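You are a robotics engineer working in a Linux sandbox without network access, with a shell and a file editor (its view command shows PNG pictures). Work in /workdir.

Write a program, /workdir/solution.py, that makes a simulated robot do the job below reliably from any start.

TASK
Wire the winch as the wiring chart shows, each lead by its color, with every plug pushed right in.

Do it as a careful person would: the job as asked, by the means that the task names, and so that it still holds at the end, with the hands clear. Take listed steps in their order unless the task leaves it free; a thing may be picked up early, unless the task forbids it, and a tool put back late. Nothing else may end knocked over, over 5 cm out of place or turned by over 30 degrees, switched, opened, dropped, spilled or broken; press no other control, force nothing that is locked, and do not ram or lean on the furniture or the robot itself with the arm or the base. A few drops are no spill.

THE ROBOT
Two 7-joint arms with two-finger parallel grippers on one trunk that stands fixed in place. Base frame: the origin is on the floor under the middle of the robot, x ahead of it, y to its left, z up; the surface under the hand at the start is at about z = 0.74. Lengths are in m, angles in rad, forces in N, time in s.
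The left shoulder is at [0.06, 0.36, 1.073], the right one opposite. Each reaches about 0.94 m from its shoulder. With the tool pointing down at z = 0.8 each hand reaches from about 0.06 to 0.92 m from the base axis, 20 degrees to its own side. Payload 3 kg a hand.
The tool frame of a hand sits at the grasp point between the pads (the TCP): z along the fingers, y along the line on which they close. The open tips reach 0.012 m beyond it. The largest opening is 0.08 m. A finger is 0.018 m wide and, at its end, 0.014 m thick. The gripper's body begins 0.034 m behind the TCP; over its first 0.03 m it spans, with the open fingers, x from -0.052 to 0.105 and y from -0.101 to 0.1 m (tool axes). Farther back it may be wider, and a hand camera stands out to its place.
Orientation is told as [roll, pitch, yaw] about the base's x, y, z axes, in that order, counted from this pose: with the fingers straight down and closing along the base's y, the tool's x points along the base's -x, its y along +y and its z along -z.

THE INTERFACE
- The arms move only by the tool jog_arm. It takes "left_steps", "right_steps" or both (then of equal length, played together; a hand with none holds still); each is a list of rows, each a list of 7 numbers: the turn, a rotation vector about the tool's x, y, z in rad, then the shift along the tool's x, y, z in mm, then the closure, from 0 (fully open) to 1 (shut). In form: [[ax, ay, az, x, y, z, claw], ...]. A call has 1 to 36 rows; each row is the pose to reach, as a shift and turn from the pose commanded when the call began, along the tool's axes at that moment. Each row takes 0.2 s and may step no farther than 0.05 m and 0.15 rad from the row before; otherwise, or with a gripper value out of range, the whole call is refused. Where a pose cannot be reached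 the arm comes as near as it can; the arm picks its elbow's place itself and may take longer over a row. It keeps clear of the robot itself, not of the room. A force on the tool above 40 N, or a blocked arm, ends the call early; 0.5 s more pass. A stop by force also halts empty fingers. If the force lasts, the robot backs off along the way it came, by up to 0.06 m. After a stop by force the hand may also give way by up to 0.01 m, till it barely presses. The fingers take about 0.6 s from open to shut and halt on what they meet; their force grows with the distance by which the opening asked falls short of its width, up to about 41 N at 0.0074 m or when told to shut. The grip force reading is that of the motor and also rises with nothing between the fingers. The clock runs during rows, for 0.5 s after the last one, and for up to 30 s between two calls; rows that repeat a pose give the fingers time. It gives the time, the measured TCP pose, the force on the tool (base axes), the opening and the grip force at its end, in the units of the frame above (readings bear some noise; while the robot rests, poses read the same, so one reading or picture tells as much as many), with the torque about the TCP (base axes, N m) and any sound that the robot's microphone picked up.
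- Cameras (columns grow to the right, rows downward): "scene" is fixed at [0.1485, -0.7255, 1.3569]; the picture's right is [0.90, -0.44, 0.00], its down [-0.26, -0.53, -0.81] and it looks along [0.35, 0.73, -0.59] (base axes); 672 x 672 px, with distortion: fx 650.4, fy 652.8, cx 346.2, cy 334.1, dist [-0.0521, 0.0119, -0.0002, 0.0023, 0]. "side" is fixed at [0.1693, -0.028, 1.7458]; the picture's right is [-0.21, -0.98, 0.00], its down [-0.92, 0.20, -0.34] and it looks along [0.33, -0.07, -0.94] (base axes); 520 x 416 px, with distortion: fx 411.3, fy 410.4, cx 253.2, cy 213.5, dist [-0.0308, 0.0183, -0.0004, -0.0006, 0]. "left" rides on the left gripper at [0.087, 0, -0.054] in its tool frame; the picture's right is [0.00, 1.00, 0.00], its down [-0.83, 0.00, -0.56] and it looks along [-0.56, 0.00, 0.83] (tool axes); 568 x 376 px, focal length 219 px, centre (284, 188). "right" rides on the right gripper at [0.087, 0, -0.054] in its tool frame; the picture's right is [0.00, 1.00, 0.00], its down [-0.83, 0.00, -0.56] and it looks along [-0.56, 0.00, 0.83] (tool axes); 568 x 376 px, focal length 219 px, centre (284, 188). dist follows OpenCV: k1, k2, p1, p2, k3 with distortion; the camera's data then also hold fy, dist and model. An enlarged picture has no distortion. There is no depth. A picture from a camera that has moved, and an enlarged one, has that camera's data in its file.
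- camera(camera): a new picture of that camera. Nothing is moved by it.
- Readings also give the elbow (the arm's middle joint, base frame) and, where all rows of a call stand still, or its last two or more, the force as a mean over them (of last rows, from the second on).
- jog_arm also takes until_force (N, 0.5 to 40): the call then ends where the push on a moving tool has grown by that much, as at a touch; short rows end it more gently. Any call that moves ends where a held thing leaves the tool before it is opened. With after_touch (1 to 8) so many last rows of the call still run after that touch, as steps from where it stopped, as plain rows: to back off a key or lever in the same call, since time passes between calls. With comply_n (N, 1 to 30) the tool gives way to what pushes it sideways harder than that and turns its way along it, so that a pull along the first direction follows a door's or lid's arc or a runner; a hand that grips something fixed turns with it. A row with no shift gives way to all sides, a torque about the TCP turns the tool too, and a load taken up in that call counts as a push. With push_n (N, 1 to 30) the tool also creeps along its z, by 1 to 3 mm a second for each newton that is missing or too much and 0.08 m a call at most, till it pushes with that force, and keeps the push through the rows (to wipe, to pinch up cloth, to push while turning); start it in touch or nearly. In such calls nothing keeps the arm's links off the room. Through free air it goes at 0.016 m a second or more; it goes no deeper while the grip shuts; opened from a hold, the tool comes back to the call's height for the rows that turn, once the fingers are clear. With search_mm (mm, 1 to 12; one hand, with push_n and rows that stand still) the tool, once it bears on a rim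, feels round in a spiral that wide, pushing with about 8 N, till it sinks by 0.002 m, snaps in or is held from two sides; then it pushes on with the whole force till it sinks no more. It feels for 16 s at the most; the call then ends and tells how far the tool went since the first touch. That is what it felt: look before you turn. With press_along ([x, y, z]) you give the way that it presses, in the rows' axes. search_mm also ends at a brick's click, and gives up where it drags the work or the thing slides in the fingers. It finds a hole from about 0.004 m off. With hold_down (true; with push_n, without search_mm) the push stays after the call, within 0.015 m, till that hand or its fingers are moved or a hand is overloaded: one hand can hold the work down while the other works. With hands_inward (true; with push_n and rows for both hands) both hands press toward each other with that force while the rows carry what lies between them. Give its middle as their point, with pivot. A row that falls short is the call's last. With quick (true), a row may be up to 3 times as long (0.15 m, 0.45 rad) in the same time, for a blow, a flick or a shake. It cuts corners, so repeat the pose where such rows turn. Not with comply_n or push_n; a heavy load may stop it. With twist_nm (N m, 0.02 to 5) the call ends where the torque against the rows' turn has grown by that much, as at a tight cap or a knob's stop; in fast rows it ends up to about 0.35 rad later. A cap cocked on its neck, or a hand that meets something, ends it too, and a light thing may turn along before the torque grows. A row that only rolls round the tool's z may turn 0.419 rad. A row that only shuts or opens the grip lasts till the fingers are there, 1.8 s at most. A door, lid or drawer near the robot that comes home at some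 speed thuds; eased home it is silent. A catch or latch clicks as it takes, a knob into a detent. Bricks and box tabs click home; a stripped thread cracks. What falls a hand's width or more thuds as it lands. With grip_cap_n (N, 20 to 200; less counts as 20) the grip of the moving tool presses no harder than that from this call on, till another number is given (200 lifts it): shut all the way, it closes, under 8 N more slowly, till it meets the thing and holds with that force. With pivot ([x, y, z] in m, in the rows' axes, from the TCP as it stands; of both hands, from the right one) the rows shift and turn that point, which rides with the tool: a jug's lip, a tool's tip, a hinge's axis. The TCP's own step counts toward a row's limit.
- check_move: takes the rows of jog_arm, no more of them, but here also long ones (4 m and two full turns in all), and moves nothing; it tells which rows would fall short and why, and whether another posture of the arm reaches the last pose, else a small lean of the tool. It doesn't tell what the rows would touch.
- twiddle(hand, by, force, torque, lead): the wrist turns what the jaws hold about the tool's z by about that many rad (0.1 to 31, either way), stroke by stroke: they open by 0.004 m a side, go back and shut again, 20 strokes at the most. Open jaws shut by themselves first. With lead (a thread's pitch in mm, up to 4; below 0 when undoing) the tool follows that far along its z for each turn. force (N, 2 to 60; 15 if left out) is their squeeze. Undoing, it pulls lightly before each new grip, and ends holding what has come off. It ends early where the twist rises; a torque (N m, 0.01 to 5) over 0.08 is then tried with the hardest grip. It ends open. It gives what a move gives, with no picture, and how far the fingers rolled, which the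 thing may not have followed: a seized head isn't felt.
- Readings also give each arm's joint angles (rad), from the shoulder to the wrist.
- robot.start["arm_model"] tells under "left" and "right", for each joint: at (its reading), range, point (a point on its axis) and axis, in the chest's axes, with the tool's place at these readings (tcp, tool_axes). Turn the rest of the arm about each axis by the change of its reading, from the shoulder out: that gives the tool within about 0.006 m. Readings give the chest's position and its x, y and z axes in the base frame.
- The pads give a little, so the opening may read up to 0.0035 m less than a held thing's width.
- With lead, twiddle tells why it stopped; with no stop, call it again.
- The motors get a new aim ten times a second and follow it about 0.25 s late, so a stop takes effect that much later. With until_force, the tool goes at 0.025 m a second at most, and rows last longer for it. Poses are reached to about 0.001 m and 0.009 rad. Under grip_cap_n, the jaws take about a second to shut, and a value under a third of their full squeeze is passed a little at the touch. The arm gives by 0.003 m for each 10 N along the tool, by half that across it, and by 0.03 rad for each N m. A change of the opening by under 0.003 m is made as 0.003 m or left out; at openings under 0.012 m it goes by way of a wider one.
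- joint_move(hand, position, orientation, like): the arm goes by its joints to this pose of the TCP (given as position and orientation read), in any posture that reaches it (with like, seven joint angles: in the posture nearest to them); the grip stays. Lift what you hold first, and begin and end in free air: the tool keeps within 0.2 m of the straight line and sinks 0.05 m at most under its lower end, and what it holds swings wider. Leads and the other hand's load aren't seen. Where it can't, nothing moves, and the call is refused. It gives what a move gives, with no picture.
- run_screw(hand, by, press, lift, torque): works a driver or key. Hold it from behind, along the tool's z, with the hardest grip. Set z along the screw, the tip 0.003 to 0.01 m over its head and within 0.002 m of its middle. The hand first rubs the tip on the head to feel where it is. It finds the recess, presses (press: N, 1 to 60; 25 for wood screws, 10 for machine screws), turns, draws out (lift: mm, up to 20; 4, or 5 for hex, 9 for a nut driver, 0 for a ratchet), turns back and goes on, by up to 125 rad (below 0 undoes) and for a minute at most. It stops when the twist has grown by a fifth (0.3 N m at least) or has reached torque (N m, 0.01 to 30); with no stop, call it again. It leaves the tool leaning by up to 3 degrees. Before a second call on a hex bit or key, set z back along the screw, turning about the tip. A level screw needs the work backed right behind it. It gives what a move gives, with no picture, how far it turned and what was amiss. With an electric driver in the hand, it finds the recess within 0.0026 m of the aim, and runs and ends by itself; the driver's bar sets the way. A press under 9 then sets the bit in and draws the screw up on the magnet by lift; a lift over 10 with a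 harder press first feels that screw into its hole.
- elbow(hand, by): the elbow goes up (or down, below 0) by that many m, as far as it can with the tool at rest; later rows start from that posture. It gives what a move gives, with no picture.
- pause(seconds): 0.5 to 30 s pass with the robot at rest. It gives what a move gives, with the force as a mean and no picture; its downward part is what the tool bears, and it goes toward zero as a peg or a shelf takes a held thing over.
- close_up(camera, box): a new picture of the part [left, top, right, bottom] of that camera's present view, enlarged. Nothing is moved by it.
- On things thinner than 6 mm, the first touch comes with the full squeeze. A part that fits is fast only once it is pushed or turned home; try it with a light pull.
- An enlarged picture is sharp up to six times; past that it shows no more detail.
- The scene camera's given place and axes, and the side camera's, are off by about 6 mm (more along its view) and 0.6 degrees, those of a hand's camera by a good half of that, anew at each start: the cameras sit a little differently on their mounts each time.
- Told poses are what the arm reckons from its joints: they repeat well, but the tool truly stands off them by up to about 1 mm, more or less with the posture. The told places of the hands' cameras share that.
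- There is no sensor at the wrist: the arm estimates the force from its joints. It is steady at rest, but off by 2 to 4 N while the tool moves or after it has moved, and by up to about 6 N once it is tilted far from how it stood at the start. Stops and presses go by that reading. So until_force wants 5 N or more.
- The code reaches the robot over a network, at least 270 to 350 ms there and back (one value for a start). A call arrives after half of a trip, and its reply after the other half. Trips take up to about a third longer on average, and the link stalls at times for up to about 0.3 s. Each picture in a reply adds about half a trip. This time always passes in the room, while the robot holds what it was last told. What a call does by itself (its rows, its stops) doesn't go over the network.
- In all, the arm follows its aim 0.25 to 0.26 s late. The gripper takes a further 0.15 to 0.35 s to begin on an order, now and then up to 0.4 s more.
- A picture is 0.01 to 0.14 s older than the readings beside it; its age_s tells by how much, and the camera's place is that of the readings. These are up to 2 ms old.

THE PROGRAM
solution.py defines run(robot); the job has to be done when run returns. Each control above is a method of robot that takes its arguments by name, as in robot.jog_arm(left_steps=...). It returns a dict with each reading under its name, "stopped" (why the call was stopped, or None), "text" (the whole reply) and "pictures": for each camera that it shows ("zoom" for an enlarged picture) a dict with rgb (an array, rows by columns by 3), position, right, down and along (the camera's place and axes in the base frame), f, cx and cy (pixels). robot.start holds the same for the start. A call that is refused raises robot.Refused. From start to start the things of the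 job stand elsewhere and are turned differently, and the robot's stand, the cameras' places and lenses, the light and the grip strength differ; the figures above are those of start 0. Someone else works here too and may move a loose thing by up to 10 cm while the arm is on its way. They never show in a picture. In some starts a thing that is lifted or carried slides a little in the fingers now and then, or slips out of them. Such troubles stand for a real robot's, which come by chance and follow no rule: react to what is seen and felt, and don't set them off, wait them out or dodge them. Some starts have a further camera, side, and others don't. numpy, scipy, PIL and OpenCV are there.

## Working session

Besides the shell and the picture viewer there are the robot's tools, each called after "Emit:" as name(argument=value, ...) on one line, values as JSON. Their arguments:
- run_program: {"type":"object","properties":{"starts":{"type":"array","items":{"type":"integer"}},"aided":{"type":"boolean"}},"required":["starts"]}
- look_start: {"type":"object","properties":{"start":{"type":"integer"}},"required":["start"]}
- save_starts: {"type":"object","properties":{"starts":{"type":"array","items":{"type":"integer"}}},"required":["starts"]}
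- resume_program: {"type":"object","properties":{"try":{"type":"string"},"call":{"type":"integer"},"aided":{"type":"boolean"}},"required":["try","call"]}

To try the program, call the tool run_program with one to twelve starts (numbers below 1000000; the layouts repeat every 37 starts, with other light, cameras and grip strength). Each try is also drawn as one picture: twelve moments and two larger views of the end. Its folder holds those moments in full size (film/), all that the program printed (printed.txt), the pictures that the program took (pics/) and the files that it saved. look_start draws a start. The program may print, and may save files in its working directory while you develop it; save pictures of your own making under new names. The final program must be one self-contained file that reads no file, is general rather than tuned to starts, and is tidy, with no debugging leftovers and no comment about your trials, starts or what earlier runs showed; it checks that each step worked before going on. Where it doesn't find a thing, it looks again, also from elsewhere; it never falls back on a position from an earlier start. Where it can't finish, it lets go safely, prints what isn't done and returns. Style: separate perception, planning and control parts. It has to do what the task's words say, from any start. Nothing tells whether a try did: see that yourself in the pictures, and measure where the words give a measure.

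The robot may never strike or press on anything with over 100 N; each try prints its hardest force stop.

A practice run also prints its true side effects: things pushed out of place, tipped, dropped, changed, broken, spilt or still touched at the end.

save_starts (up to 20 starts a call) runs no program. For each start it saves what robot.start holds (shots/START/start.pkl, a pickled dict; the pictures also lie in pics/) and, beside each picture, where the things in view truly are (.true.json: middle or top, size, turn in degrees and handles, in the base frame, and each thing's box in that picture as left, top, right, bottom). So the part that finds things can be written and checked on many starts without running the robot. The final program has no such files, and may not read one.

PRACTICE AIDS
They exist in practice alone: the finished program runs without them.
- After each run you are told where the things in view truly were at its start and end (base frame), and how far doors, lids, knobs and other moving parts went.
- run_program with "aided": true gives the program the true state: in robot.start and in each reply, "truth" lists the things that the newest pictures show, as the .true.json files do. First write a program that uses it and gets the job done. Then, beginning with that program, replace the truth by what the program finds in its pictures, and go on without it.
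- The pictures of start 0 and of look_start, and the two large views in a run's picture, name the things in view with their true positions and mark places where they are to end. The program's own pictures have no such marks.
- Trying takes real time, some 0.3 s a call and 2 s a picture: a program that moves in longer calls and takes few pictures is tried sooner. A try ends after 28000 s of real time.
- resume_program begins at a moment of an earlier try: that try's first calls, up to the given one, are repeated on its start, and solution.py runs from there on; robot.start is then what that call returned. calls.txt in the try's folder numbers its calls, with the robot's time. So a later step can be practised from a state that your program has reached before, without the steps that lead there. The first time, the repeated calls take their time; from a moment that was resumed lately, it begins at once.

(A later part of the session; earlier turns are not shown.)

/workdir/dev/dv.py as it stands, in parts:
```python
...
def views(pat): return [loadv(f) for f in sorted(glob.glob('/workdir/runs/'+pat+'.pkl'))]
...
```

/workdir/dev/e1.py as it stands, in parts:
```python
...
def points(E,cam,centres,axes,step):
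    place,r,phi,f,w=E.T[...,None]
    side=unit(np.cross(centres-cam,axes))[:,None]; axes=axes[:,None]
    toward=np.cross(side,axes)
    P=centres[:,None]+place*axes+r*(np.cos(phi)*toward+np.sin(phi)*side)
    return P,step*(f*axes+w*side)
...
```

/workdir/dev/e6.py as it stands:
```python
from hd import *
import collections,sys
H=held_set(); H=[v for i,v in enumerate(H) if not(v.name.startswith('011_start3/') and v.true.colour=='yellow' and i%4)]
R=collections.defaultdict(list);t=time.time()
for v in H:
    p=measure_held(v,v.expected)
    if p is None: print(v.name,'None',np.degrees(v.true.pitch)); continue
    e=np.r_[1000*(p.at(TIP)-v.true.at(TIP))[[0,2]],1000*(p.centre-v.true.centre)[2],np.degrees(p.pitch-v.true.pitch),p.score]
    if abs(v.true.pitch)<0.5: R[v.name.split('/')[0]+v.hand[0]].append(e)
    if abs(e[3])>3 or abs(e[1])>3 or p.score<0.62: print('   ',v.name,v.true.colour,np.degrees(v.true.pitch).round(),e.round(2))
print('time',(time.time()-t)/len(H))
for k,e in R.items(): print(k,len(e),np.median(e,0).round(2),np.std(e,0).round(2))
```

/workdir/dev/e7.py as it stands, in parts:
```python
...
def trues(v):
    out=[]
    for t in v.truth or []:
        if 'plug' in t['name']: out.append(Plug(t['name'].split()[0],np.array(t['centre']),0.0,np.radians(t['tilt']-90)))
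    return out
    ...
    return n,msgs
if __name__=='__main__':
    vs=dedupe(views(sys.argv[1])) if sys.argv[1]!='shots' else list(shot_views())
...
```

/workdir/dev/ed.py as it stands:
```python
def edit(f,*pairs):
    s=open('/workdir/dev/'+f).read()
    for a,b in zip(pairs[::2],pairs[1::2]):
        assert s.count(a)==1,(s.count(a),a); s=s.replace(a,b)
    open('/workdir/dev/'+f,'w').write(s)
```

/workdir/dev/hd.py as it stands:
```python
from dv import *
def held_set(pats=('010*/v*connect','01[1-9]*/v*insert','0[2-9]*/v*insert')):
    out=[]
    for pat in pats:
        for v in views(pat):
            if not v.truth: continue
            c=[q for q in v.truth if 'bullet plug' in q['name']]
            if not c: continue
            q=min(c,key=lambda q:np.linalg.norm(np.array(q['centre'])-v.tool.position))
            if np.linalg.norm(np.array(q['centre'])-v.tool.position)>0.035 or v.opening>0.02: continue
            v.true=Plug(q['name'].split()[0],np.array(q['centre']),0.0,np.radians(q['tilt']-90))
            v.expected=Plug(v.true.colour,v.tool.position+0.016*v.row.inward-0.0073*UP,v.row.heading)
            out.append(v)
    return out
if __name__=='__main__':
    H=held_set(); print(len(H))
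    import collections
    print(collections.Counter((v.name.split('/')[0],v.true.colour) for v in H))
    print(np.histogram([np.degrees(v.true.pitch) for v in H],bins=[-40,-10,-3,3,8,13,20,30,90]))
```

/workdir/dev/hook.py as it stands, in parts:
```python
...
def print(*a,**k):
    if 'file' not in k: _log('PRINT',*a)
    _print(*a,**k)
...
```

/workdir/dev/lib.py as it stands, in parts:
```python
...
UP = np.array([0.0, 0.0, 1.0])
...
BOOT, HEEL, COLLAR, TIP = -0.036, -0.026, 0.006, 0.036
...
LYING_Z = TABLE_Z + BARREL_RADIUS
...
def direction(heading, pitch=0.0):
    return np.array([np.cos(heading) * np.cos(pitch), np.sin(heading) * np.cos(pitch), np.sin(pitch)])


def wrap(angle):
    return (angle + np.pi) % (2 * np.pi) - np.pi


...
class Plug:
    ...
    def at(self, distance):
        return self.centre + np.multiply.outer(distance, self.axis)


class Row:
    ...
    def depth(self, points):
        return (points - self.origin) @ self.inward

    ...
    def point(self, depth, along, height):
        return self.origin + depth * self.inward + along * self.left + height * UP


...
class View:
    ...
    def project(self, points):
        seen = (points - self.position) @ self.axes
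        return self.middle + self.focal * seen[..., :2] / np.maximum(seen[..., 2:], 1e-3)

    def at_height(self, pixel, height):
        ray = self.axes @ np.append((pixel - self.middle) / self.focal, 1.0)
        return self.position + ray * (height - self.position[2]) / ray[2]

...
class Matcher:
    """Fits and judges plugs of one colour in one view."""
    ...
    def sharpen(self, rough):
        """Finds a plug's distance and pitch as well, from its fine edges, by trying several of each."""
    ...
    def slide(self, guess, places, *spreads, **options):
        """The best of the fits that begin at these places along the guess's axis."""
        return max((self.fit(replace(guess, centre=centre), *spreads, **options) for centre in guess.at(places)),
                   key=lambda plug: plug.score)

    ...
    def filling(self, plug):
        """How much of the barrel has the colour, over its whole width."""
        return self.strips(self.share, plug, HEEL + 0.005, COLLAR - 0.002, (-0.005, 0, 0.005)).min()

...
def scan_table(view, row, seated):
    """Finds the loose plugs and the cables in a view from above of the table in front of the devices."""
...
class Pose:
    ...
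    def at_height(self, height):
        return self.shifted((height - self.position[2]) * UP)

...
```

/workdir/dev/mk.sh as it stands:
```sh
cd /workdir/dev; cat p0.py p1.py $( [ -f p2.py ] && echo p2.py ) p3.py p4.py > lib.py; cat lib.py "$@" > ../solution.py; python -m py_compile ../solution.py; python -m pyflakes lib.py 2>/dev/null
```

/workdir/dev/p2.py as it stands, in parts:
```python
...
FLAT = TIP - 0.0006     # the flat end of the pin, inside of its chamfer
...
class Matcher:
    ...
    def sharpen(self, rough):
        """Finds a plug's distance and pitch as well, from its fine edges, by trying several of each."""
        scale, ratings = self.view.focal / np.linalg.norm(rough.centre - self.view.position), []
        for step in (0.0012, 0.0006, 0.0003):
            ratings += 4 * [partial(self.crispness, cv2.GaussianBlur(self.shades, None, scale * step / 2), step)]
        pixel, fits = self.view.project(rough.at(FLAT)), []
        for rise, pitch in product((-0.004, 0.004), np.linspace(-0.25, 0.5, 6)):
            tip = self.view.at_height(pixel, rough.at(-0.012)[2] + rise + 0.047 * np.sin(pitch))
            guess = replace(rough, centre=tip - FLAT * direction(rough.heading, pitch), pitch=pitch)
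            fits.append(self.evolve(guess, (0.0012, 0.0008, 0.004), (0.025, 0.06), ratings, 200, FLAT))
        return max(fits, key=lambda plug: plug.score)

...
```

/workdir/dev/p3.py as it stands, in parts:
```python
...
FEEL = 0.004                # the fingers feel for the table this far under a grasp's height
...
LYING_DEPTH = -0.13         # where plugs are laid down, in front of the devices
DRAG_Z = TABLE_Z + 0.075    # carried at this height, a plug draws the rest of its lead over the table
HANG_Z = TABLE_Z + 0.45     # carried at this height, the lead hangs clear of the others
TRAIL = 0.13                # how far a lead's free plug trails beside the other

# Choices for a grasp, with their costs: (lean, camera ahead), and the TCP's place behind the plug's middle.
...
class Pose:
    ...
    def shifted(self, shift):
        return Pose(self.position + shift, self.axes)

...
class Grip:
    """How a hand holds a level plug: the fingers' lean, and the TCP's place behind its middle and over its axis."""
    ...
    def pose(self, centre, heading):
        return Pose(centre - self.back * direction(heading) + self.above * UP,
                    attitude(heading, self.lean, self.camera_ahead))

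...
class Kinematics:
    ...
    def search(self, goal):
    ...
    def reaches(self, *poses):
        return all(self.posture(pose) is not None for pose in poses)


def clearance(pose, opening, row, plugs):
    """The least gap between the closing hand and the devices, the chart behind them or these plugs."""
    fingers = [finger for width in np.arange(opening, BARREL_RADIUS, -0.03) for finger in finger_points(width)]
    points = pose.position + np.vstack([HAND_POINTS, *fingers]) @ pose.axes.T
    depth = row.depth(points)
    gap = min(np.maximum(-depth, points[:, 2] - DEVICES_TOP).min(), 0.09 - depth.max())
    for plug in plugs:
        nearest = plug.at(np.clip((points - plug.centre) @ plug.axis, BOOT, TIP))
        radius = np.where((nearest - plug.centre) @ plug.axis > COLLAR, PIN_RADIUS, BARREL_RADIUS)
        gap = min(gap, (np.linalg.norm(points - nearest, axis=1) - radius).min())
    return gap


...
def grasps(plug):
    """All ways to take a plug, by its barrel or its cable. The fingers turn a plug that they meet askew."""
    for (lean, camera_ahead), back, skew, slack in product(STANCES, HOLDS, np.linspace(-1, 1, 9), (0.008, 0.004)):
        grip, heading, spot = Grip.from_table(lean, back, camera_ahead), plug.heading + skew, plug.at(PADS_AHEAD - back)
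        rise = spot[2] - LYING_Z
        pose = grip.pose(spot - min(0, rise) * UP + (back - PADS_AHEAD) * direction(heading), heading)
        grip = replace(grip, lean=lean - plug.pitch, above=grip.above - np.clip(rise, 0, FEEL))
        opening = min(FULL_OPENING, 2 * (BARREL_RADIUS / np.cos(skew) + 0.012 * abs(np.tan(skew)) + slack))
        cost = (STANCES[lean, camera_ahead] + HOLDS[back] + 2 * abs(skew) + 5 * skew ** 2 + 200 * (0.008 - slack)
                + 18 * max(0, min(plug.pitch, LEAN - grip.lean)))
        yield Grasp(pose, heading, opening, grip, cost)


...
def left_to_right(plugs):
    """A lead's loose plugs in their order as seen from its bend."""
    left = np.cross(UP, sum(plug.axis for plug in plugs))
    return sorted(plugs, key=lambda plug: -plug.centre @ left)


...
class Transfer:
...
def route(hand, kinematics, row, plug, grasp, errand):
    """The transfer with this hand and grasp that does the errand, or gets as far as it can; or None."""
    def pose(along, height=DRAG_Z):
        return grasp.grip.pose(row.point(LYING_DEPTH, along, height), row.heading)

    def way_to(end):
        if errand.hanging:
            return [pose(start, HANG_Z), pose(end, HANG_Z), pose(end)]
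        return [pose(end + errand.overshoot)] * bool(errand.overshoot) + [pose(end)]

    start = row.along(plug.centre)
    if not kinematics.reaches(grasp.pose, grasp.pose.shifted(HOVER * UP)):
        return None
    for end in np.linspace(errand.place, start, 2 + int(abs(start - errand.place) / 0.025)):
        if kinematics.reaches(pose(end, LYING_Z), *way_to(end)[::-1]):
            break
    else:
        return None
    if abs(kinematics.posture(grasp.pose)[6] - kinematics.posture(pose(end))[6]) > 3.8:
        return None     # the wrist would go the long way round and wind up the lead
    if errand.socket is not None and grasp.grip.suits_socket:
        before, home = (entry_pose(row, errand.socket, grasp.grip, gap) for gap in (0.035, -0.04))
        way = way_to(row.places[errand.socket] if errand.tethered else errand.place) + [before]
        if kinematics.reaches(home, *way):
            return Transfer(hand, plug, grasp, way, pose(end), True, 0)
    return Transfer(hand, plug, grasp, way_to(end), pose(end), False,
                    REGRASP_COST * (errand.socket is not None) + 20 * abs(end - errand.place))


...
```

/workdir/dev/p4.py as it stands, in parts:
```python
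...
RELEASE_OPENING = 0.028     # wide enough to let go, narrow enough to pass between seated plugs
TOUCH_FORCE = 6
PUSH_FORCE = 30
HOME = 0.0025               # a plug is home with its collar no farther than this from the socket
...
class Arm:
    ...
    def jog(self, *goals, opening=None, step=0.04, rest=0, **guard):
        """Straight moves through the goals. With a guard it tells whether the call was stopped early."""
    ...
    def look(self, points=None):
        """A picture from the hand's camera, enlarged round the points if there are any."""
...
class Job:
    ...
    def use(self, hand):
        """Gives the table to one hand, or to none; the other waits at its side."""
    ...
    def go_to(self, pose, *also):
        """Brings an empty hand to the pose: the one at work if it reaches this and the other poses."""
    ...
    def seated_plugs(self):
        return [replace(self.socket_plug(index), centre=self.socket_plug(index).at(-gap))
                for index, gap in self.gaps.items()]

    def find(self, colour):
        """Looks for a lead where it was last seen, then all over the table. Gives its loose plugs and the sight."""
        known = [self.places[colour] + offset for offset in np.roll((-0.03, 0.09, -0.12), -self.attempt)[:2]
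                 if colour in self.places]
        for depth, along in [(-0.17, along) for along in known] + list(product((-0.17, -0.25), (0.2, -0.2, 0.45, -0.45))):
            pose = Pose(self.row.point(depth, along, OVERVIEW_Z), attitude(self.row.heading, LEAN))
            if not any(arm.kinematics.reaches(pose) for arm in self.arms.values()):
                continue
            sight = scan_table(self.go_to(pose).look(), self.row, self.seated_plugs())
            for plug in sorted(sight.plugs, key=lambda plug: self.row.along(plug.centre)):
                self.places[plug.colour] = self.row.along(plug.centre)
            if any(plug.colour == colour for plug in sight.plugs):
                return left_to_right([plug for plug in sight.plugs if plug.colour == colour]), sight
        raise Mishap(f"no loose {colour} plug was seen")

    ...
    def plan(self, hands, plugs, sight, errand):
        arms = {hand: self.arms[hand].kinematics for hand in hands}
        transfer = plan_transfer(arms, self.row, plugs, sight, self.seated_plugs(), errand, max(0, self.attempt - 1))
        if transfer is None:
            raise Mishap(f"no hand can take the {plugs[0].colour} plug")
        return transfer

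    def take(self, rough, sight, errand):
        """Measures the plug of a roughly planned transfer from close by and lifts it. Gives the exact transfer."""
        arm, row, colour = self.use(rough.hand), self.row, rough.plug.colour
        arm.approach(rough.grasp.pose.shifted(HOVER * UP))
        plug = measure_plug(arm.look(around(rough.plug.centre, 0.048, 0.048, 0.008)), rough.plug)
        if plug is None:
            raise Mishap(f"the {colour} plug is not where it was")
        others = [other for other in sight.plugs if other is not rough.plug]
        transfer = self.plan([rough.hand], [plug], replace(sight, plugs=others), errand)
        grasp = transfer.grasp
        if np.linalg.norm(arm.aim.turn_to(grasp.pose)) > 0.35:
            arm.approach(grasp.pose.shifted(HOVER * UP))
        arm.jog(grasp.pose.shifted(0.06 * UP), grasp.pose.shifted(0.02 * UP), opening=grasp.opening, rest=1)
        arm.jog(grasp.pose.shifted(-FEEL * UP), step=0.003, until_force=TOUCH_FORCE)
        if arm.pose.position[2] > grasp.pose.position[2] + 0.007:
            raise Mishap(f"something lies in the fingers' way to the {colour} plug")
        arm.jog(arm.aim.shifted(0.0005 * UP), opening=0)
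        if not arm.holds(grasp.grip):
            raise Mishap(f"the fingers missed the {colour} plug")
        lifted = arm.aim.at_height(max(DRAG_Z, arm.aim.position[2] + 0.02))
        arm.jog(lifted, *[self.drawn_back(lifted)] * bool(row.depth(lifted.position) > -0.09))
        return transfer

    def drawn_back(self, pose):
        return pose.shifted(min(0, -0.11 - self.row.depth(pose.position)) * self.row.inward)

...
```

```bash
cd /workdir/dev && cat e7.py | head -30; cat > e11.py <<'E'
from e7 import *
import lib,sys
vs=[v for v in views('01[12]*/v*_take') if v.points is not None]
rng=np.random.default_rng(1); cases=[]
for v in vs:
    T=[t for t in trues(v) if np.linalg.norm(t.centre-v.points.mean(0))<0.015]
    if not T: continue
    t=T[0]
    if t.colour!='black' and rng.random()<0.6: continue
    if direction(t.heading)@(v.tool.axes[:,0]*[1,1,0])<0: t=replace(t,heading=wrap(t.heading+np.pi),pitch=-t.pitch)
    for k in range(3 if t.colour=='black' else 1):
        g=replace(t,centre=v.at_height(v.project(t.centre),LYING_Z)+np.r_[rng.normal(0,0.0015,2),0],heading=t.heading+rng.normal(0,0.07),pitch=0.0)
        cases.append((v,t,g))
def test(f):
    t0=time.time();bad=0;S=[]
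    for v,t,g in cases:
        p=f(v,g)
        if p is None: bad+=1;print(v.name,t.colour,'None',round(np.degrees(t.pitch)));continue
        e=np.r_[1000*(p.centre-t.centre),np.degrees(wrap(p.heading-t.heading)),np.degrees(p.pitch-t.pitch)];S.append(p.score)
        if np.abs(e).max()>4: bad+=1;print(v.name,t.colour,e.round(1),round(p.score,2))
    print(len(cases),'bad',bad,'t',round((time.time()-t0)/len(cases),2),np.percentile(S,[2,10,50]).round(3))
if __name__=='__main__': test(measure_plug)
E
python e11.py
```

```text
from dv import *
import sys,collections
def trues(v):
    out=[]
    for t in v.truth or []:
        if 'plug' in t['name']: out.append(Plug(t['name'].split()[0],np.array(t['centre']),0.0,np.radians(t['tilt']-90)))
    return out
def dedupe(vs):
    out=[];seen=set()
    for v in vs:
        if not v.truth: continue
        k=(v.name.split('/')[0],tuple(np.rint(v.tool.position/0.01)),tuple(np.rint(np.ravel([p.centre for p in trues(v)])/0.012)))
        if k not in seen: seen.add(k); out.append(v)
    return out
def check(v):
    seated=seated_of(v); S=scan_table(v,v.row,seated); T=trues(v); msgs=[]; n=0
    for t in T:
        if v.row.depth(t.centre)>-0.02 and t.centre[2]>0.77: continue
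        px=v.project(t.centre); h,w=v.rgb.shape[:2]; m=0.04*v.focal/np.linalg.norm(t.centre-v.position)
        if not(m<px[0]<w-m and m<px[1]<h-m): continue
        hid=False
        for f in finger_points(v.opening+0.01):
            hull=cv2.convexHull(np.float32(v.project(v.tool.position+f@v.tool.axes.T)))
            hid|=cv2.pointPolygonTest(hull,tuple(map(float,px)),True)>-m*0.6
        if hid or (v.focal<230 and px[1]>250): continue
        n+=1
        c=[p for p in S.plugs if p.colour==t.colour and np.linalg.norm(v.project(p.centre)-px)<m/4]
        if not c: msgs.append(f'MISS {t.colour} {px.round()} z={t.centre[2]} d={v.row.depth(t.centre):.2f}')
        elif c[0].score<0.45: msgs.append(f'low {t.colour} {c[0].score:.2f} {px.round()}')
    for p in S.plugs:
011_start1/v046_take blue [  0.1  -0.6   0.5 -15.7   0. ] 0.65
011_start1/v080_take green None 0
011_start1/v096_take black [ 0.5  0.   0.5 18.5  0. ] 0.65
011_start1/v096_take black [ 0.5  0.   0.5 18.5  0. ] 0.65
011_start1/v096_take black None 0
011_start1/v112_take black None -5
011_start1/v112_take black [ -0.1  -0.6  -0.5 -42.4   5. ] 0.66
011_start1/v112_take black [ -0.1  -0.6  -0.5 -42.3   5. ] 0.66
011_start1/v148_take red None 0
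011_start1/v165_take blue [ -0.1  -0.4   0.5 -21.7   0. ] 0.66
011_start1/v244_take blue [ 1.2 -0.8  0.5 38.1  0. ] 0.6
011_start1/v260_take blue None 0
011_start3/v046_take green [-0.7 -0.6  0.5 10.   0. ] 0.69
011_start3/v063_take green None 0
011_start3/v081_take black None 0
011_start3/v081_take black None 0
011_start3/v081_take black None 0
011_start3/v097_take black None 0
011_start3/v097_take black None 0
011_start3/v097_take black None 0
011_start3/v1039_take yellow [ 0.2 -0.4  1.4  4.2 -0.4] 0.79
011_start3/v500_take blue None 0
011_start3/v655_take yellow [ -1.6  -0.    1.5 -42.9  -0.6] 0.74
011_start3/v830_take yellow [-1.1 -1.1 -2.2 17.1 -2. ] 0.74
011_start3/v935_take yellow [-0.4 -0.9  3.7  4.3  0.9] 0.74
011_start34/v027_take yellow [ -0.6  -0.5   0.5 -35.4   0. ] 0.71
011_start34/v070_take green [ -0.4   0.1   0.5 -22.2   0. ] 0.7
011_start34/v127_take black [ -0.3  -0.6   0.5 -10.6   0. ] 0.68
011_start34/v127_take black [ -0.5  -0.8   0.5 -11.6   0. ] 0.67
011_start34/v127_take black [ -0.3  -0.5   0.5 -10.5   0. ] 0.68
011_start34/v255_take red None -4
011_start34/v272_take blue [ -0.5   0.5   0.5 -34.2   0. ] 0.66
011_start34/v334_take yellow None 0
011_start34/v350_take blue None 0
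011_start34/v426_take black [-0.6  0.3 -0.7  3.  -8.4] 0.65
011_start34/v441_take black [-0.  -0.2  0.5  5.2  0. ] 0.65
011_start34/v441_take black [ 0.  -0.2  0.5  5.2  0. ] 0.64
011_start34/v441_take black [-0.  -0.2  0.5  5.3  0. ] 0.64
011_start34/v447_take black [-0.3 -0.2  0.5  4.8  0. ] 0.63
011_start34/v447_take black [-0.2 -0.3  0.5  4.8  0. ] 0.63
011_start34/v447_take black [-0.2 -0.3  0.5  4.7  0. ] 0.63
011_start34/v462_take black [0.6 0.1 0.5 4.6 0. ] 0.68
011_start34/v462_take black [0.5 0.2 0.5 4.6 0. ] 0.67
011_start34/v462_take black [0.5 0.1 0.5 4.6 0. ] 0.67
011_start34/v473_take black [ 0.4 -0.7  0.5  4.4  0. ] 0.59
011_start34/v548_take black None 13
011_start34/v548_take black None 13
011_start34/v548_take black None 13
011_start34/v725_take black None -9
011_start34/v725_take black None -9
011_start34/v725_take black None -9
011_start34/v765_take black None 0
011_start34/v765_take black None 0
011_start34/v765_take black None 0
011_start34/v773_take black None 0
011_start34/v773_take black None 0
011_start34/v773_take black None 0
011_start7/v062_take green [ 1.8 -0.3  0.5 -9.1  0. ] 0.61
011_start7/v082_take green None 0
011_start7/v112_take black [-0.5  1.   0.5 24.3  0. ] 0.63
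011_start7/v112_take black [-0.5  0.9  0.5 24.2  0. ] 0.63
011_start7/v112_take black [-0.5  0.9  0.5 24.3  0. ] 0.63
011_start7/v118_take black [-0.3  1.5  0.5 24.2  0. ] 0.62
011_start7/v118_take black [-0.3  1.5  0.5 24.8  0. ] 0.62
011_start7/v118_take black [-0.2  1.5  0.5 24.8  0. ] 0.62
011_start7/v134_take black None 0
011_start7/v134_take black None 0
011_start7/v134_take black None 0
011_start7/v207_take blue [  0.7   0.4   0.5 -16.9   0. ] 0.62
011_start7/v222_take yellow [ 1.2  0.1  0.5 -7.2  0. ] 0.69
011_start7/v247_take yellow None 0
011_start7/v264_take blue None 0
012_start40/v069_take green [0.7 0.4 0.5 9.8 0. ] 0.67
012_start40/v102_take black None 0
012_start40/v102_take black [ 1.7  0.3  0.5 29.7  0. ] 0.61
012_start40/v102_take black [ 1.7  0.3  0.5 29.6  0. ] 0.61
012_start40/v118_take black None 0
012_start40/v118_take black None 0
012_start40/v118_take black None 0
012_start40/v194_take yellow None -5
012_start58/v027_take blue [ 1.3 -0.3  0.5 -5.6  0. ] 0.75
012_start58/v095_take black None 0
012_start58/v095_take black None 0
012_start58/v095_take black None 0
012_start58/v111_take black None 0
012_start58/v111_take black None 0
012_start58/v111_take black None 0
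012_start58/v131_take red [  0.8   0.1   0.5 -43.6   0. ] 0.72
012_start58/v188_take blue [  0.4  -0.7  -0.5 -37.1  -1. ] 0.72
012_start58/v228_take yellow None 0
012_start58/v244_take blue None 1
012_start59/v044_take blue [ 0.1 -0.9 -0.5 14.5  0. ] 0.65
012_start59/v078_take green None -2
012_start59/v108_take green [  0.2  -0.3  -0.1 -37.6  -1.3] 0.59
012_start59/v125_take black None 0
012_start59/v125_take black None 0
012_start59/v125_take black None 0
012_start59/v142_take black None -2
012_start59/v142_take black None -2
012_start59/v142_take black None -2
012_start59/v162_take red [-0.7 -0.3  0.5  9.5  0. ] 0.68
012_start59/v180_take red None 0
012_start59/v197_take blue [  0.2   0.6   0.5 -27.4   0. ] 0.64
012_start70/v045_take blue [ -0.8  -0.4   0.5 -28.    0. ] 0.72
012_start70/v062_take green [-1.5  0.2  0.5 21.5  0. ] 0.68
012_start70/v095_take black None 0
012_start70/v095_take black None 0
012_start70/v095_take black None 0
012_start70/v111_take black [-0.6  0.3  1.4 31.2  2.4] 0.68
012_start70/v111_take black None -9
012_start70/v111_take black [-0.7  0.3  1.2 31.1  1.7] 0.67
012_start70/v131_take red [ -1.    0.1   0.5 -12.2   0. ] 0.75
012_start70/v203_take yellow [-0.6  0.2 -2.5  1.9 -5. ] 0.73
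012_start71/v027_take yellow [  1.5   0.    0.5 -36.1   0. ] 0.75
012_start71/v061_take green [  1.1   0.3   0.5 -22.9   0. ] 0.72
012_start71/v079_take green None 0
012_start71/v099_take black [  0.2  -0.8   0.5 -11.3   0. ] 0.71
012_start71/v099_take black [  0.2  -0.8   0.5 -11.1   0. ] 0.7
012_start71/v099_take black [  0.2  -0.8   0.5 -11.    0. ] 0.69
012_start71/v117_take black None 0
012_start71/v117_take black None 0
012_start71/v117_take black None 0
012_start71/v171_take blue [ 1.7  0.1  1.3 -7.9  0.1] 0.73
012_start71/v207_take yellow [ 1.7  0.4  0.5 -8.3  0. ] 0.75
012_start71/v231_take yellow None 0
012_start71/v247_take blue None 0
012_start72/v100_take black [-0.7  0.5  0.5  6.7  0. ] 0.65
012_start72/v100_take black [-0.8  0.6  0.5  6.6  0. ] 0.65
012_start72/v100_take black [-0.8  0.5  0.5  6.7  0. ] 0.65
012_start72/v116_take black None 0
012_start72/v116_take black None 0
012_start72/v116_take black None 0
012_start72/v122_take black None 0
012_start72/v122_take black None 0
012_start72/v122_take black None 0
012_start72/v158_take red [ -0.5  -0.3   0.5 -14.3   0. ] 0.76
012_start72/v165_take red [ -0.1  -0.1   0.5 -17.    0. ] 0.78
012_start72/v174_take red [  0.2  -0.6   0.5 -17.3   0. ] 0.75
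012_start72/v181_take red [ -0.5  -0.6   0.5 -14.1   0. ] 0.76
012_start72/v197_take red [ -1.4  -0.7   0.5 -18.9   0. ] 0.73
012_start72/v217_take blue [  0.5  -0.7   0.5 -23.6   0. ] 0.68
012_start72/v237_take blue [-0.7 -0.2  0.5  6.7  0. ] 0.65
012_start72/v277_take yellow None 0
239 bad 143 t 1.02 [0.601 0.622 0.672]
```

```bash
cd /workdir/dev && python - <<'E'
s=open('e11.py').read()
s=s.replace("T=[t for t in trues(v) if np.linalg.norm(t.centre-v.points.mean(0))<0.015]","T=[Plug(q['name'].split()[0],np.array(q['centre']),np.radians(q['yaw']+90),np.radians(q['tilt']-90)) for q in v.truth or [] if 'plug' in q['name'] and np.linalg.norm(np.array(q['centre'])-v.points.mean(0))<0.015]")
s=s.replace("heading=wrap(t.heading+np.pi),pitch=-t.pitch","heading=wrap(t.heading+np.pi)")
s=s.replace("if direction(t.heading)@(v.tool.axes[:,0]*[1,1,0])<0","if direction(t.heading)@(v.tool.axes[:,0]*[1,1,0])<0 and v.tool.axes[2,2]>-0.95 or v.tool.axes[2,2]<=-0.95 and np.cos(t.heading)<-0.2")
s=s.replace("if __name__=='__main__': test(measure_plug)","""def m2(view,expected):
    matcher = Matcher(view, expected.colour)
    turned = replace(expected, centre=expected.at(HEEL + COLLAR), heading=expected.heading + np.pi)
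    guesses = [matcher.slide(guess, (-0.008, 0, 0.008), (0.003, 0.003, 0.005), (0.1, 0.05)) for guess in (expected, turned)]
    plug = max(map(matcher.sharpen, [expected] + guesses), key=lambda plug: plug.score)
    plug = max(plug,matcher.sharpen(plug),key=lambda plug: plug.score)
    if plug.score < 0.53 or matcher.filling(plug) < 0.2:
        return None
    return plug
if __name__=='__main__': test(globals()[sys.argv[1]])""")
open('e11.py','w').write(s)
E
(python e11.py measure_plug > /tmp/o1 & python e11.py m2 > /tmp/o2; wait); tail -22 /tmp/o1; echo; tail -22 /tmp/o2
```

```text
011_start3/v538_take yellow [-0.5 -1.2 -1.4  4.3 -1.4] 0.74
011_start3/v596_take yellow [-2.2 -0.7 -2.4  8.  -1.9] 0.7
011_start3/v635_take yellow [-1.9 -0.3 -2.6  8.4 -2. ] 0.72
011_start3/v830_take yellow [-0.3 -1.   0.7 10.1 -1.1] 0.71
011_start3/v935_take yellow [-0.5 -0.9  3.6  9.3  0.8] 0.74
011_start3/v952_take yellow [-0.4 -0.5  0.5  8.5 -0.6] 0.79
011_start3/v990_take yellow [-0.4 -0.4  0.8  6.4  0.2] 0.81
011_start34/v426_take black [-0.6  0.2 -0.9  1.  -8.3] 0.65
011_start34/v548_take black None 13
011_start34/v548_take black None 13
011_start34/v548_take black None 13
011_start34/v725_take black [-0.9 -0.2  1.2 -8.1  1.8] 0.71
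011_start34/v725_take black [-0.9 -0.2  1.1 -8.1  1.8] 0.71
011_start34/v725_take black [-0.9 -0.1  0.9 -8.1  1.4] 0.71
011_start34/v773_take black [ 1.7  0.3  8.8 -1.4 -1.6] 0.63
012_start40/v194_take yellow [ 0.9  0.8 -1.5 -1.7 -5. ] 0.68
012_start59/v142_take black [-1.1 -0.4 -1.8  0.1 -5.7] 0.61
012_start59/v142_take black [-1.1 -0.4 -1.7  0.2 -5.5] 0.62
012_start70/v203_take yellow [-0.6  0.3 -2.5 -0.2 -5. ] 0.73
012_start72/v116_take black None 0
012_start72/v116_take black None 0
239 bad 36 t 1.01 [0.608 0.62  0.673]

011_start3/v935_take yellow [-0.5 -0.9  3.6  9.3  0.8] 0.74
011_start3/v952_take yellow [-0.4 -0.5  0.5  8.5 -0.6] 0.79
011_start3/v990_take yellow [-0.4 -0.4  0.8  6.4  0.2] 0.81
011_start34/v426_take black [-0.7  0.3 -1.7  1.  -5.3] 0.64
011_start34/v426_take black [-0.6  0.2 -0.7  1.  -8.2] 0.65
011_start34/v426_take black [-0.6  0.2 -0.9  1.  -8.3] 0.65
011_start34/v441_take black [ 0.7 -0.1  4.6  1.5  0.7] 0.65
011_start34/v441_take black [ 0.7 -0.   4.5  1.3  0.5] 0.65
011_start34/v441_take black [ 0.7 -0.1  4.5  1.5  0.6] 0.65
011_start34/v447_take black [ 0.5 -0.1  4.5  0.8  1.4] 0.63
011_start34/v447_take black [ 0.5 -0.1  4.6  0.8  1.3] 0.63
011_start34/v447_take black [ 0.5 -0.1  4.6  0.8  1.3] 0.63
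011_start34/v548_take black None 13
011_start34/v548_take black None 13
011_start34/v548_take black None 13
011_start34/v725_take black [-0.9 -0.2  1.2 -8.1  1.8] 0.71
011_start34/v725_take black [-0.8 -0.2  1.3 -8.1  1.5] 0.71
011_start34/v725_take black [-0.8 -0.2  1.4 -8.2  1.9] 0.71
012_start59/v142_take black [-1.1 -0.4 -1.7  0.2 -5.5] 0.62
012_start72/v116_take black None 0
012_start72/v116_take black None 0
239 bad 36 t 1.25 [0.609 0.622 0.674]
```

```bash
cd /workdir/dev && cp p2.py /tmp/p2_keep.py && python e6.py '012*/v*_insert' 2>&1 | tail -4; python - <<'E'
from ed import edit
edit('p2.py',"(0.0012, 0.0008, 0.004), (0.025, 0.06), ratings, 200, FLAT)","(0.0012, 0.0012, 0.004), (0.035, 0.06), ratings, 240, FLAT)")
E
sh mk.sh hook.py; (python e11.py measure_plug > /tmp/o2 & python e6.py '012*/v*_insert' 2>&1 | tail -4; wait); grep -c None /tmp/o1 /tmp/o2; grep None /tmp/o2; tail -1 /tmp/o2
```

```text
012_start71l 5 [ 1.41  0.73  1.23 -0.2   0.76] [0.27 0.95 0.42 1.01 0.02]
012_start71r 5 [ 0.74 -0.27  0.09 -0.54  0.79] [0.35 0.22 0.31 0.22 0.02]
012_start72l 3 [ 0.7   0.82  1.19 -0.71  0.71] [0.22 0.07 0.22 0.4  0.02]
012_start72r 6 [-0.41  0.21  0.62 -0.6   0.68] [0.36 0.56 0.44 0.21 0.03]
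012_start71l 5 [ 1.41  0.8   1.26 -0.17  0.76] [0.26 1.08 0.46 1.16 0.02]
012_start71r 5 [ 0.73 -0.22  0.1  -0.68  0.79] [0.35 0.28 0.32 0.22 0.02]
012_start72l 3 [ 0.69  0.71  1.21 -0.71  0.71] [0.24 0.06 0.25 0.32 0.02]
012_start72r 6 [-0.26  0.41  0.73 -0.43  0.68] [0.36 0.62 0.37 0.52 0.04]
/tmp/o1:5
/tmp/o2:3
011_start34/v548_take black None 13
011_start34/v548_take black None 13
011_start34/v548_take black None 13
239 bad 33 t 1.12 [0.608 0.62  0.674]
```

```bash
cd /workdir/dev && python - <<'E'
from ed import edit
edit('p3.py',
'''    """The least gap between the closing hand and the devices, the chart behind them or these plugs."""''',
'''    """The least gap between the hand, as it comes down and closes, and the devices, the chart or these plugs."""''',
'''        gap = min(gap, (np.linalg.norm(points - nearest, axis=1) - radius).min())
''','''        offsets = np.maximum(points - nearest, [-np.inf, -np.inf, 0])
        gap = min(gap, (np.linalg.norm(offsets, axis=1) - radius).min())
''',
'''    """A lead's loose plugs in their order as seen from its bend."""
    left = np.cross(UP, sum(plug.axis for plug in plugs))
    return sorted(plugs, key=lambda plug: -plug.centre @ left)''',
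'''    """A lead's loose plugs in the order of their cables as seen from its bend, which tells if they cross."""
    left = np.cross(UP, sum(plug.axis for plug in plugs))
    return sorted(plugs, key=lambda plug: -plug.at(-0.1) @ left)''',
'''    def pose(along, height=DRAG_Z):
        return grasp.grip.pose(row.point(LYING_DEPTH, along, height), row.heading)
''','''    def pose(along, height=DRAG_Z, splay=SPLAY * errand.tethered):
        return grasp.grip.pose(row.point(LYING_DEPTH, along, height), row.heading - splay)
''',
'''        way = way_to(row.places[errand.socket] if errand.tethered else errand.place) + [before]
''','''        way = ([pose(row.places[errand.socket], splay=0)] if errand.tethered else way_to(errand.place)) + [before]
''',
'''TRAIL = 0.13                # how far a lead's free plug trails beside the other
''','''TRAIL = 0.13                # how far a lead's free plug trails to the right of the other
SPLAY = 0.6                 # and how far its springy cable turns it outward
''')
edit('p4.py',
'''            if not any(arm.kinematics.reaches(pose) for arm in self.arms.values()):
                continue
            sight = scan_table(self.go_to(pose).look(), self.row, self.seated_plugs())
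''','''            try:
                sight = scan_table(self.go_to(pose).look(), self.row, self.seated_plugs())
            except Mishap:
                continue
''',
'''        arm.jog(grasp.pose.shifted(0.06 * UP), grasp.pose.shifted(0.02 * UP), opening=grasp.opening, rest=1)
        arm.jog(grasp.pose.shifted(-FEEL * UP), step=0.003, until_force=TOUCH_FORCE)
''','''        arm.jog(grasp.pose.shifted(0.05 * UP), opening=grasp.opening, rest=2)
        arm.jog(*(grasp.pose.shifted(height * UP) for height in DESCENT), until_force=TOUCH_FORCE)
''',
'''        lifted = arm.aim.at_height(max(DRAG_Z, arm.aim.position[2] + 0.02))
        arm.jog(lifted, *[self.drawn_back(lifted)] * bool(row.depth(lifted.position) > -0.09))
        return transfer

    def drawn_back(self, pose):
''','''        raised = arm.aim.shifted(0.01 * UP)
        arm.jog(raised, self.drawn_back(raised), self.drawn_back(raised).at_height(max(DRAG_Z, raised.position[2])))
        return transfer

    def drawn_back(self, pose):
        """The pose, moved clear of the seated plugs."""
''',
'''        arm, row, colour = self.use(rough.hand), self.row, rough.plug.colour
''','''        arm, colour = self.use(rough.hand), rough.plug.colour
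''',
'''TOUCH_FORCE = 6
''','''DESCENT = np.r_[np.linspace(0.046, 0.01, 10), np.linspace(0.006, -FEEL, 6)]     # heights over a grasp, slowing
TOUCH_FORCE = 6
''')
E
sh mk.sh hook.py; cat > a_.py <<'E'
from dv import *
import re
for d in sorted(glob.glob('/workdir/runs/012*')):
    L=open(d+'/log.txt').read().split('\n'); plan=None; pos=None; out=[]
    for l in L:
        m=re.search(r'lean=(\S+) back=(\S+) ahead=\w+ (\w+) h=(\S+) skew=(\S+)',l)
        if m: plan=m
        m=re.match(r'\d+ j\w+ \w t \S+ (\[.*?\])',l)
        if m: pos=np.array(eval(m[1]))
        m=re.search(r'measure_held \S+ <\w+ (\[.*?\]) h=(\S+) p=(\S+)',l)
        if m:
            b=eval(m[1])[0]-pos[0]; 
            out.append(f"{'sk'+plan[5]+' ' if plan[5] not in('0','-0') else ''}{float(plan[2])*1000:.0f}>{b*1000:.0f}"+(f" p{m[3]}" if abs(float(m[3]))>3 else ''))
    print(d[-7:],'; '.join(out))
E
python a_.py
```

```text
start40 16>16; sk29 16>19; 16>15; 16>17 p3.3; 16>16; 16>18; 16>17 p3.6; sk29 21>29 p5.1; sk29 21>25; 16>16; 16>16
start58 16>15; sk14 16>14; 16>17; 16>16; 16>17; 16>15; 16>16; 16>18; 16>16; 16>16
start59 16>16; sk-43 21>28 p8.7; 16>17 p3.3; sk14 16>16; 16>25; 16>16; 16>16; 16>16; 16>17; 16>16; 16>17
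start70 16>15; 21>22; 16>15; 16>17; 16>17; 16>16; 16>16 p4.8; sk14 12>13; 16>16; 16>17
start71 16>16; 16>17; 16>16; 16>17; 16>17; 16>16; 16>16; 16>17; 16>15; 16>16
start72 16>16; 16>16; 16>16; 16>17; 16>16; 16>16; 16>18; 16>16; 16>16
```

```bash
cd /workdir/dev && python - <<'E'
from ed import edit
edit('p3.py',
'''        grip = replace(grip, lean=lean - plug.pitch, above=grip.above - np.clip(rise, 0, FEEL))
''','''        grip = Grip(lean - plug.pitch, back + 0.013 * abs(skew), grip.above - np.clip(rise, 0, FEEL), camera_ahead)
''',
'''The fingers turn a plug that they meet askew."""''','''Fingers that meet it askew turn it and shove it on."""''')
E
sh mk.sh hook.py; python -c "import lib"
```

```text
(no output)
```

Emit:
run_program(starts=[109,107,96,75,81,95], aided=true)

```text
start 109: the program ran to its end; ended at 899 s after 478 calls; force stops 0; side effects: none; picture: runs/013_start109/film.png
truly, at the start (base frame, m): green winch lead middle [0.488, 0.039, 0.743]; green bullet plug middle [0.603, 0.005, 0.747], turned -122.0 degrees; green bullet plug middle [0.569, -0.049, 0.747], turned -122.0 degrees; red winch lead middle [0.399, -0.23, 0.745]; red bullet plug middle [0.514, -0.24, 0.747], turned 92.0 degrees; red bullet plug middle [0.479, -0.298, 0.75], turned 41.0 degrees; black winch lead middle [0.456, -0.155, 0.744]; black bullet plug middle [0.567, -0.11, 0.747], turned -83.0 degrees; black bullet plug middle [0.574, -0.173, 0.747], turned -83.0 degrees; yellow winch lead middle [0.439, 0.29, 0.744]; yellow bullet plug middle [0.553, 0.324, 0.747], turned -89.0 degrees; yellow bullet plug middle [0.555, 0.26, 0.747], turned -89.0 degrees; blue winch lead middle [0.505, 0.187, 0.744]; blue bullet plug middle [0.622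, 0.214, 0.747], turned -92.0 degrees; blue bullet plug middle [0.619, 0.151, 0.747], turned -92.0 degrees
truly, at the end (base frame, m): green winch lead middle [0.594, 0.219, 0.765]; green bullet plug middle [0.684, 0.345, 0.782], turned -90.0 degrees; green bullet plug middle [0.684, 0.09, 0.782], turned -90.0 degrees; red winch lead middle [0.607, -0.026, 0.774]; red bullet plug middle [0.67, 0.078, 0.756], turned 159.0 degrees; red bullet plug middle [0.684, 0.0, 0.782], turned 90.0 degrees; black winch lead middle [0.594, 0.134, 0.771]; black bullet plug middle [0.684, 0.045, 0.782], turned -91.0 degrees; black bullet plug middle [0.684, 0.187, 0.782], turned -90.0 degrees; yellow winch lead middle [0.572, -0.137, 0.763]; yellow bullet plug middle [0.684, -0.09, 0.782], turned -90.0 degrees; yellow bullet plug middle [0.684, -0.189, 0.782], turned -90.0 degrees; blue winch lead middle [0.589, -0.134, 0.772]; blue bullet plug middle [0.684, -0.241, 0.782], turned -91.0 degrees; blue bullet plug middle [0.684, -0.045, 0.782], turned -90.0 degrees
Trying again: no hand can take the red plug.
Trying again: no hand can take the red plug.
Trying again: no hand can take the red plug.
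Trying again: no hand can take the red plug.
Trying again: no hand can take the red plug.
Trying again: no hand can take the red plug.
Trying again: no hand can take the red plug.
Trying again: no loose red plug was seen.
Trying again: no loose red plug was seen.
Trying again: no loose red plug was seen.
Trying again: no loose red plug was seen.
Trying again: no hand can take the red plug.
Trying again: no loose red plug was seen.
Trying again: no loose red plug was seen.
Not done: red in socket 2 from the left.

start 107: the program ran to its end; ended at 623 s after 315 calls; force stops 0; side effects: none; picture: runs/013_start107/film.png
truly, at the start (base frame, m): green winch lead middle [0.533, -0.028, 0.744]; green bullet plug middle [0.63, 0.044, 0.747], turned -69.0 degrees; green bullet plug middle [0.651, -0.016, 0.748], turned -69.0 degrees; red winch lead middle [0.536, -0.194, 0.744]; red bullet plug middle [0.655, -0.188, 0.747], turned -102.0 degrees; red bullet plug middle [0.642, -0.25, 0.747], turned -102.0 degrees; black winch lead middle [0.579, -0.082, 0.745]; black bullet plug middle [0.698, -0.077, 0.747], turned -103.0 degrees; black bullet plug middle [0.684, -0.139, 0.747], turned -104.0 degrees; yellow winch lead middle [0.539, 0.346, 0.746]; yellow bullet plug middle [0.635, 0.4, 0.75], turned 128.0 degrees; yellow bullet plug middle [0.65, 0.344, 0.747], turned 81.0 degrees; blue winch lead middle [0.565, 0.248, 0.744]; blue bullet plug middle [0.681, 0.221, 0.747], turned -118.0 degrees; blue bullet plug middle [0.651, 0.165, 0.747], turned -119.0 degrees
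truly, at the end (base frame, m): green winch lead middle [0.644, 0.267, 0.764]; green bullet plug middle [0.734, 0.395, 0.782], turned -89.0 degrees; green bullet plug middle [0.734, 0.14, 0.782], turned -90.0 degrees; red winch lead middle [0.646, 0.174, 0.766]; red bullet plug middle [0.734, 0.05, 0.782], turned -91.0 degrees; red bullet plug middle [0.734, 0.293, 0.782], turned -89.0 degrees; black winch lead middle [0.693, 0.185, 0.764]; black bullet plug middle [0.734, 0.095, 0.782], turned -90.0 degrees; black bullet plug middle [0.734, 0.237, 0.782], turned -90.0 degrees; yellow winch lead middle [0.62, -0.089, 0.772]; yellow bullet plug middle [0.734, -0.139, 0.782], turned 90.0 degrees; yellow bullet plug middle [0.734, -0.04, 0.782], turned 90.0 degrees; blue winch lead middle [0.645, -0.073, 0.769]; blue bullet plug middle [0.734, -0.191, 0.782], turned -91.0 degrees; blue bullet plug middle [0.734, 0.005, 0.782], turned -90.0 degrees
Trying again: the right hand was stopped: stopped (right hand): the held thing left the tool; the commanded pose is now the measured one.
All plugs are home.

start 96: the program ran to its end; ended at 843 s after 412 calls; force stops 1, the hardest at 40 N; side effects: none; picture: runs/013_start96/film.png
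truly, at the start (base frame, m): green winch lead middle [0.578, -0.05, 0.745]; green bullet plug middle [0.659, 0.04, 0.747], turned -56.0 degrees; green bullet plug middle [0.687, -0.009, 0.748], turned -55.0 degrees; red winch lead middle [0.588, -0.274, 0.744]; red bullet plug middle [0.697, -0.223, 0.747], turned -80.0 degrees; red bullet plug middle [0.707, -0.286, 0.747], turned -80.0 degrees; black winch lead middle [0.614, -0.102, 0.745]; black bullet plug middle [0.732, -0.081, 0.747], turned -94.0 degrees; black bullet plug middle [0.726, -0.142, 0.747], turned -94.0 degrees; yellow winch lead middle [0.588, 0.241, 0.744]; yellow bullet plug middle [0.698, 0.289, 0.747], turned -81.0 degrees; yellow bullet plug middle [0.707, 0.226, 0.747], turned -82.0 degrees; blue winch lead middle [0.53, 0.123, 0.745]; blue bullet plug middle [0.642, 0.135, 0.748], turned 105.0 degrees; blue bullet plug middle [0.631, 0.09, 0.751], turned 63.0 degrees
truly, at the end (base frame, m): green winch lead middle [0.694, 0.213, 0.768]; green bullet plug middle [0.784, 0.345, 0.782], turned -90.0 degrees; green bullet plug middle [0.784, 0.09, 0.782], turned -90.0 degrees; red winch lead middle [0.712, 0.123, 0.779]; red bullet plug middle [0.784, 0.0, 0.782], turned -91.0 degrees; red bullet plug middle [0.784, 0.243, 0.782], turned -89.0 degrees; black winch lead middle [0.712, 0.101, 0.809]; black bullet plug middle [0.784, 0.187, 0.782], turned -89.0 degrees; black bullet plug middle [0.784, 0.045, 0.782], turned -90.0 degrees; yellow winch lead middle [0.671, -0.138, 0.765]; yellow bullet plug middle [0.784, -0.09, 0.782], turned -90.0 degrees; yellow bullet plug middle [0.784, -0.189, 0.782], turned -90.0 degrees; blue winch lead middle [0.687, -0.136, 0.775]; blue bullet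 plug middle [0.784, -0.045, 0.782], turned 90.0 degrees; blue bullet plug middle [0.784, -0.241, 0.782], turned 90.0 degrees
All plugs are home.

start 75: the program ran to its end; ended at 653 s after 329 calls; force stops 1, the hardest at 40 N; side effects: none; picture: runs/013_start75/film.png
truly, at the start (base frame, m): green winch lead middle [0.567, 0.093, 0.743]; green bullet plug middle [0.678, 0.138, 0.747], turned -83.0 degrees; green bullet plug middle [0.685, 0.074, 0.747], turned -83.0 degrees; red winch lead middle [0.604, -0.134, 0.746]; red bullet plug middle [0.717, -0.11, 0.748], turned -93.0 degrees; red bullet plug middle [0.72, -0.146, 0.747], turned -81.0 degrees; black winch lead middle [0.597, -0.063, 0.746]; black bullet plug middle [0.701, 0.003, 0.747], turned -71.0 degrees; black bullet plug middle [0.711, -0.057, 0.748], turned -69.0 degrees; yellow winch lead middle [0.617, 0.472, 0.744]; yellow bullet plug middle [0.72, 0.534, 0.747], turned -74.0 degrees; yellow bullet plug middle [0.737, 0.472, 0.747], turned -74.0 degrees; blue winch lead middle [0.516, 0.295, 0.744]; blue bullet plug middle [0.636, 0.294, 0.747], turned -106.0 degrees; blue bullet plug middle [0.618, 0.233, 0.747], turned -106.0 degrees
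truly, at the end (base frame, m): green winch lead middle [0.695, 0.369, 0.764]; green bullet plug middle [0.784, 0.495, 0.782], turned -90.0 degrees; green bullet plug middle [0.784, 0.24, 0.782], turned -90.0 degrees; red winch lead middle [0.7, 0.277, 0.765]; red bullet plug middle [0.784, 0.15, 0.782], turned -91.0 degrees; red bullet plug middle [0.784, 0.393, 0.782], turned -90.0 degrees; black winch lead middle [0.69, 0.271, 0.768]; black bullet plug middle [0.784, 0.195, 0.782], turned -91.0 degrees; black bullet plug middle [0.784, 0.337, 0.782], turned -89.0 degrees; yellow winch lead middle [0.672, 0.013, 0.764]; yellow bullet plug middle [0.784, 0.06, 0.782], turned -90.0 degrees; yellow bullet plug middle [0.784, -0.039, 0.782], turned -90.0 degrees; blue winch lead middle [0.69, 0.016, 0.772]; blue bullet plug middle [0.784, -0.091, 0.782], turned -91.0 degrees; blue bullet plug middle [0.784, 0.105, 0.782], turned -90.0 degrees
Trying again: the left hand fell short: stopped in row 4 (left hand): the held thing left the tool; the commanded pose is now the measured one.
Trying again: the left hand fell short: stopped in row 4 (left hand): the held thing left the tool; the commanded pose is now the measured one.
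Trying again: the left hand was stopped: stopped (left hand): the held thing left the tool; the commanded pose is now the measured one.
All plugs are home.

start 81: the program ran to its end; ended at 596 s after 300 calls; force stops 1, the hardest at 40 N; side effects: none; picture: runs/013_start81/film.png
truly, at the start (base frame, m): green winch lead middle [0.484, 0.038, 0.743]; green bullet plug middle [0.603, 0.051, 0.747], turned -100.0 degrees; green bullet plug middle [0.593, -0.013, 0.747], turned -100.0 degrees; red winch lead middle [0.503, -0.211, 0.744]; red bullet plug middle [0.617, -0.247, 0.747], turned -124.0 degrees; red bullet plug middle [0.581, -0.301, 0.747], turned -123.0 degrees; black winch lead middle [0.461, -0.158, 0.746]; black bullet plug middle [0.555, -0.084, 0.747], turned -66.0 degrees; black bullet plug middle [0.574, -0.131, 0.748], turned -62.0 degrees; yellow winch lead middle [0.519, 0.296, 0.744]; yellow bullet plug middle [0.633, 0.329, 0.747], turned -89.0 degrees; yellow bullet plug middle [0.634, 0.265, 0.747], turned -89.0 degrees; blue winch lead middle [0.483, 0.172, 0.744]; blue bullet plug middle [0.6, 0.198, 0.747], turned -93.0 degrees; blue bullet plug middle [0.597, 0.134, 0.747], turned -93.0 degrees
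truly, at the end (base frame, m): green winch lead middle [0.595, 0.222, 0.765]; green bullet plug middle [0.684, 0.345, 0.782], turned -90.0 degrees; green bullet plug middle [0.684, 0.09, 0.782], turned -90.0 degrees; red winch lead middle [0.595, 0.128, 0.764]; red bullet plug middle [0.684, 0.0, 0.782], turned -91.0 degrees; red bullet plug middle [0.684, 0.243, 0.782], turned -90.0 degrees; black winch lead middle [0.601, 0.134, 0.772]; black bullet plug middle [0.684, 0.045, 0.782], turned -91.0 degrees; black bullet plug middle [0.684, 0.187, 0.782], turned -90.0 degrees; yellow winch lead middle [0.572, -0.139, 0.762]; yellow bullet plug middle [0.684, -0.09, 0.782], turned -90.0 degrees; yellow bullet plug middle [0.684, -0.189, 0.782], turned -90.0 degrees; blue winch lead middle [0.588, -0.136, 0.771]; blue bullet plug middle [0.684, -0.241, 0.782], turned -91.0 degrees; blue bullet plug middle [0.684, -0.045, 0.782], turned -90.0 degrees
All plugs are home.

start 95: the program ran to its end; ended at 618 s after 300 calls; force stops 0; side effects: none; picture: runs/013_start95/film.png
truly, at the start (base frame, m): green winch lead middle [0.526, 0.138, 0.743]; green bullet plug middle [0.642, 0.107, 0.747], turned -121.0 degrees; green bullet plug middle [0.609, 0.052, 0.747], turned -121.0 degrees; red winch lead middle [0.474, -0.173, 0.746]; red bullet plug middle [0.578, -0.23, 0.748], turned -133.0 degrees; red bullet plug middle [0.543, -0.27, 0.747], turned -130.0 degrees; black winch lead middle [0.513, -0.127, 0.744]; black bullet plug middle [0.584, -0.031, 0.747], turned -53.0 degrees; black bullet plug middle [0.623, -0.081, 0.747], turned -52.0 degrees; yellow winch lead middle [0.447, 0.226, 0.743]; yellow bullet plug middle [0.559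, 0.267, 0.747], turned -85.0 degrees; yellow bullet plug middle [0.564, 0.203, 0.747], turned -85.0 degrees; blue winch lead middle [0.567, 0.219, 0.751]; blue bullet plug middle [0.683, 0.242, 0.747], turned -96.0 degrees; blue bullet plug middle [0.677, 0.178, 0.747], turned -96.0 degrees
truly, at the end (base frame, m): green winch lead middle [0.645, 0.27, 0.765]; green bullet plug middle [0.734, 0.395, 0.782], turned -90.0 degrees; green bullet plug middle [0.734, 0.14, 0.782], turned -90.0 degrees; red winch lead middle [0.645, 0.177, 0.764]; red bullet plug middle [0.734, 0.05, 0.782], turned -91.0 degrees; red bullet plug middle [0.734, 0.293, 0.782], turned -89.0 degrees; black winch lead middle [0.654, 0.186, 0.771]; black bullet plug middle [0.734, 0.095, 0.782], turned -91.0 degrees; black bullet plug middle [0.734, 0.237, 0.782], turned -89.0 degrees; yellow winch lead middle [0.622, -0.088, 0.762]; yellow bullet plug middle [0.734, -0.04, 0.782], turned -90.0 degrees; yellow bullet plug middle [0.734, -0.139, 0.782], turned -90.0 degrees; blue winch lead middle [0.637, -0.084, 0.771]; blue bullet plug middle [0.734, -0.191, 0.782], turned -91.0 degrees; blue bullet plug middle [0.734, 0.005, 0.782], turned -90.0 degrees
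All plugs are home.
```

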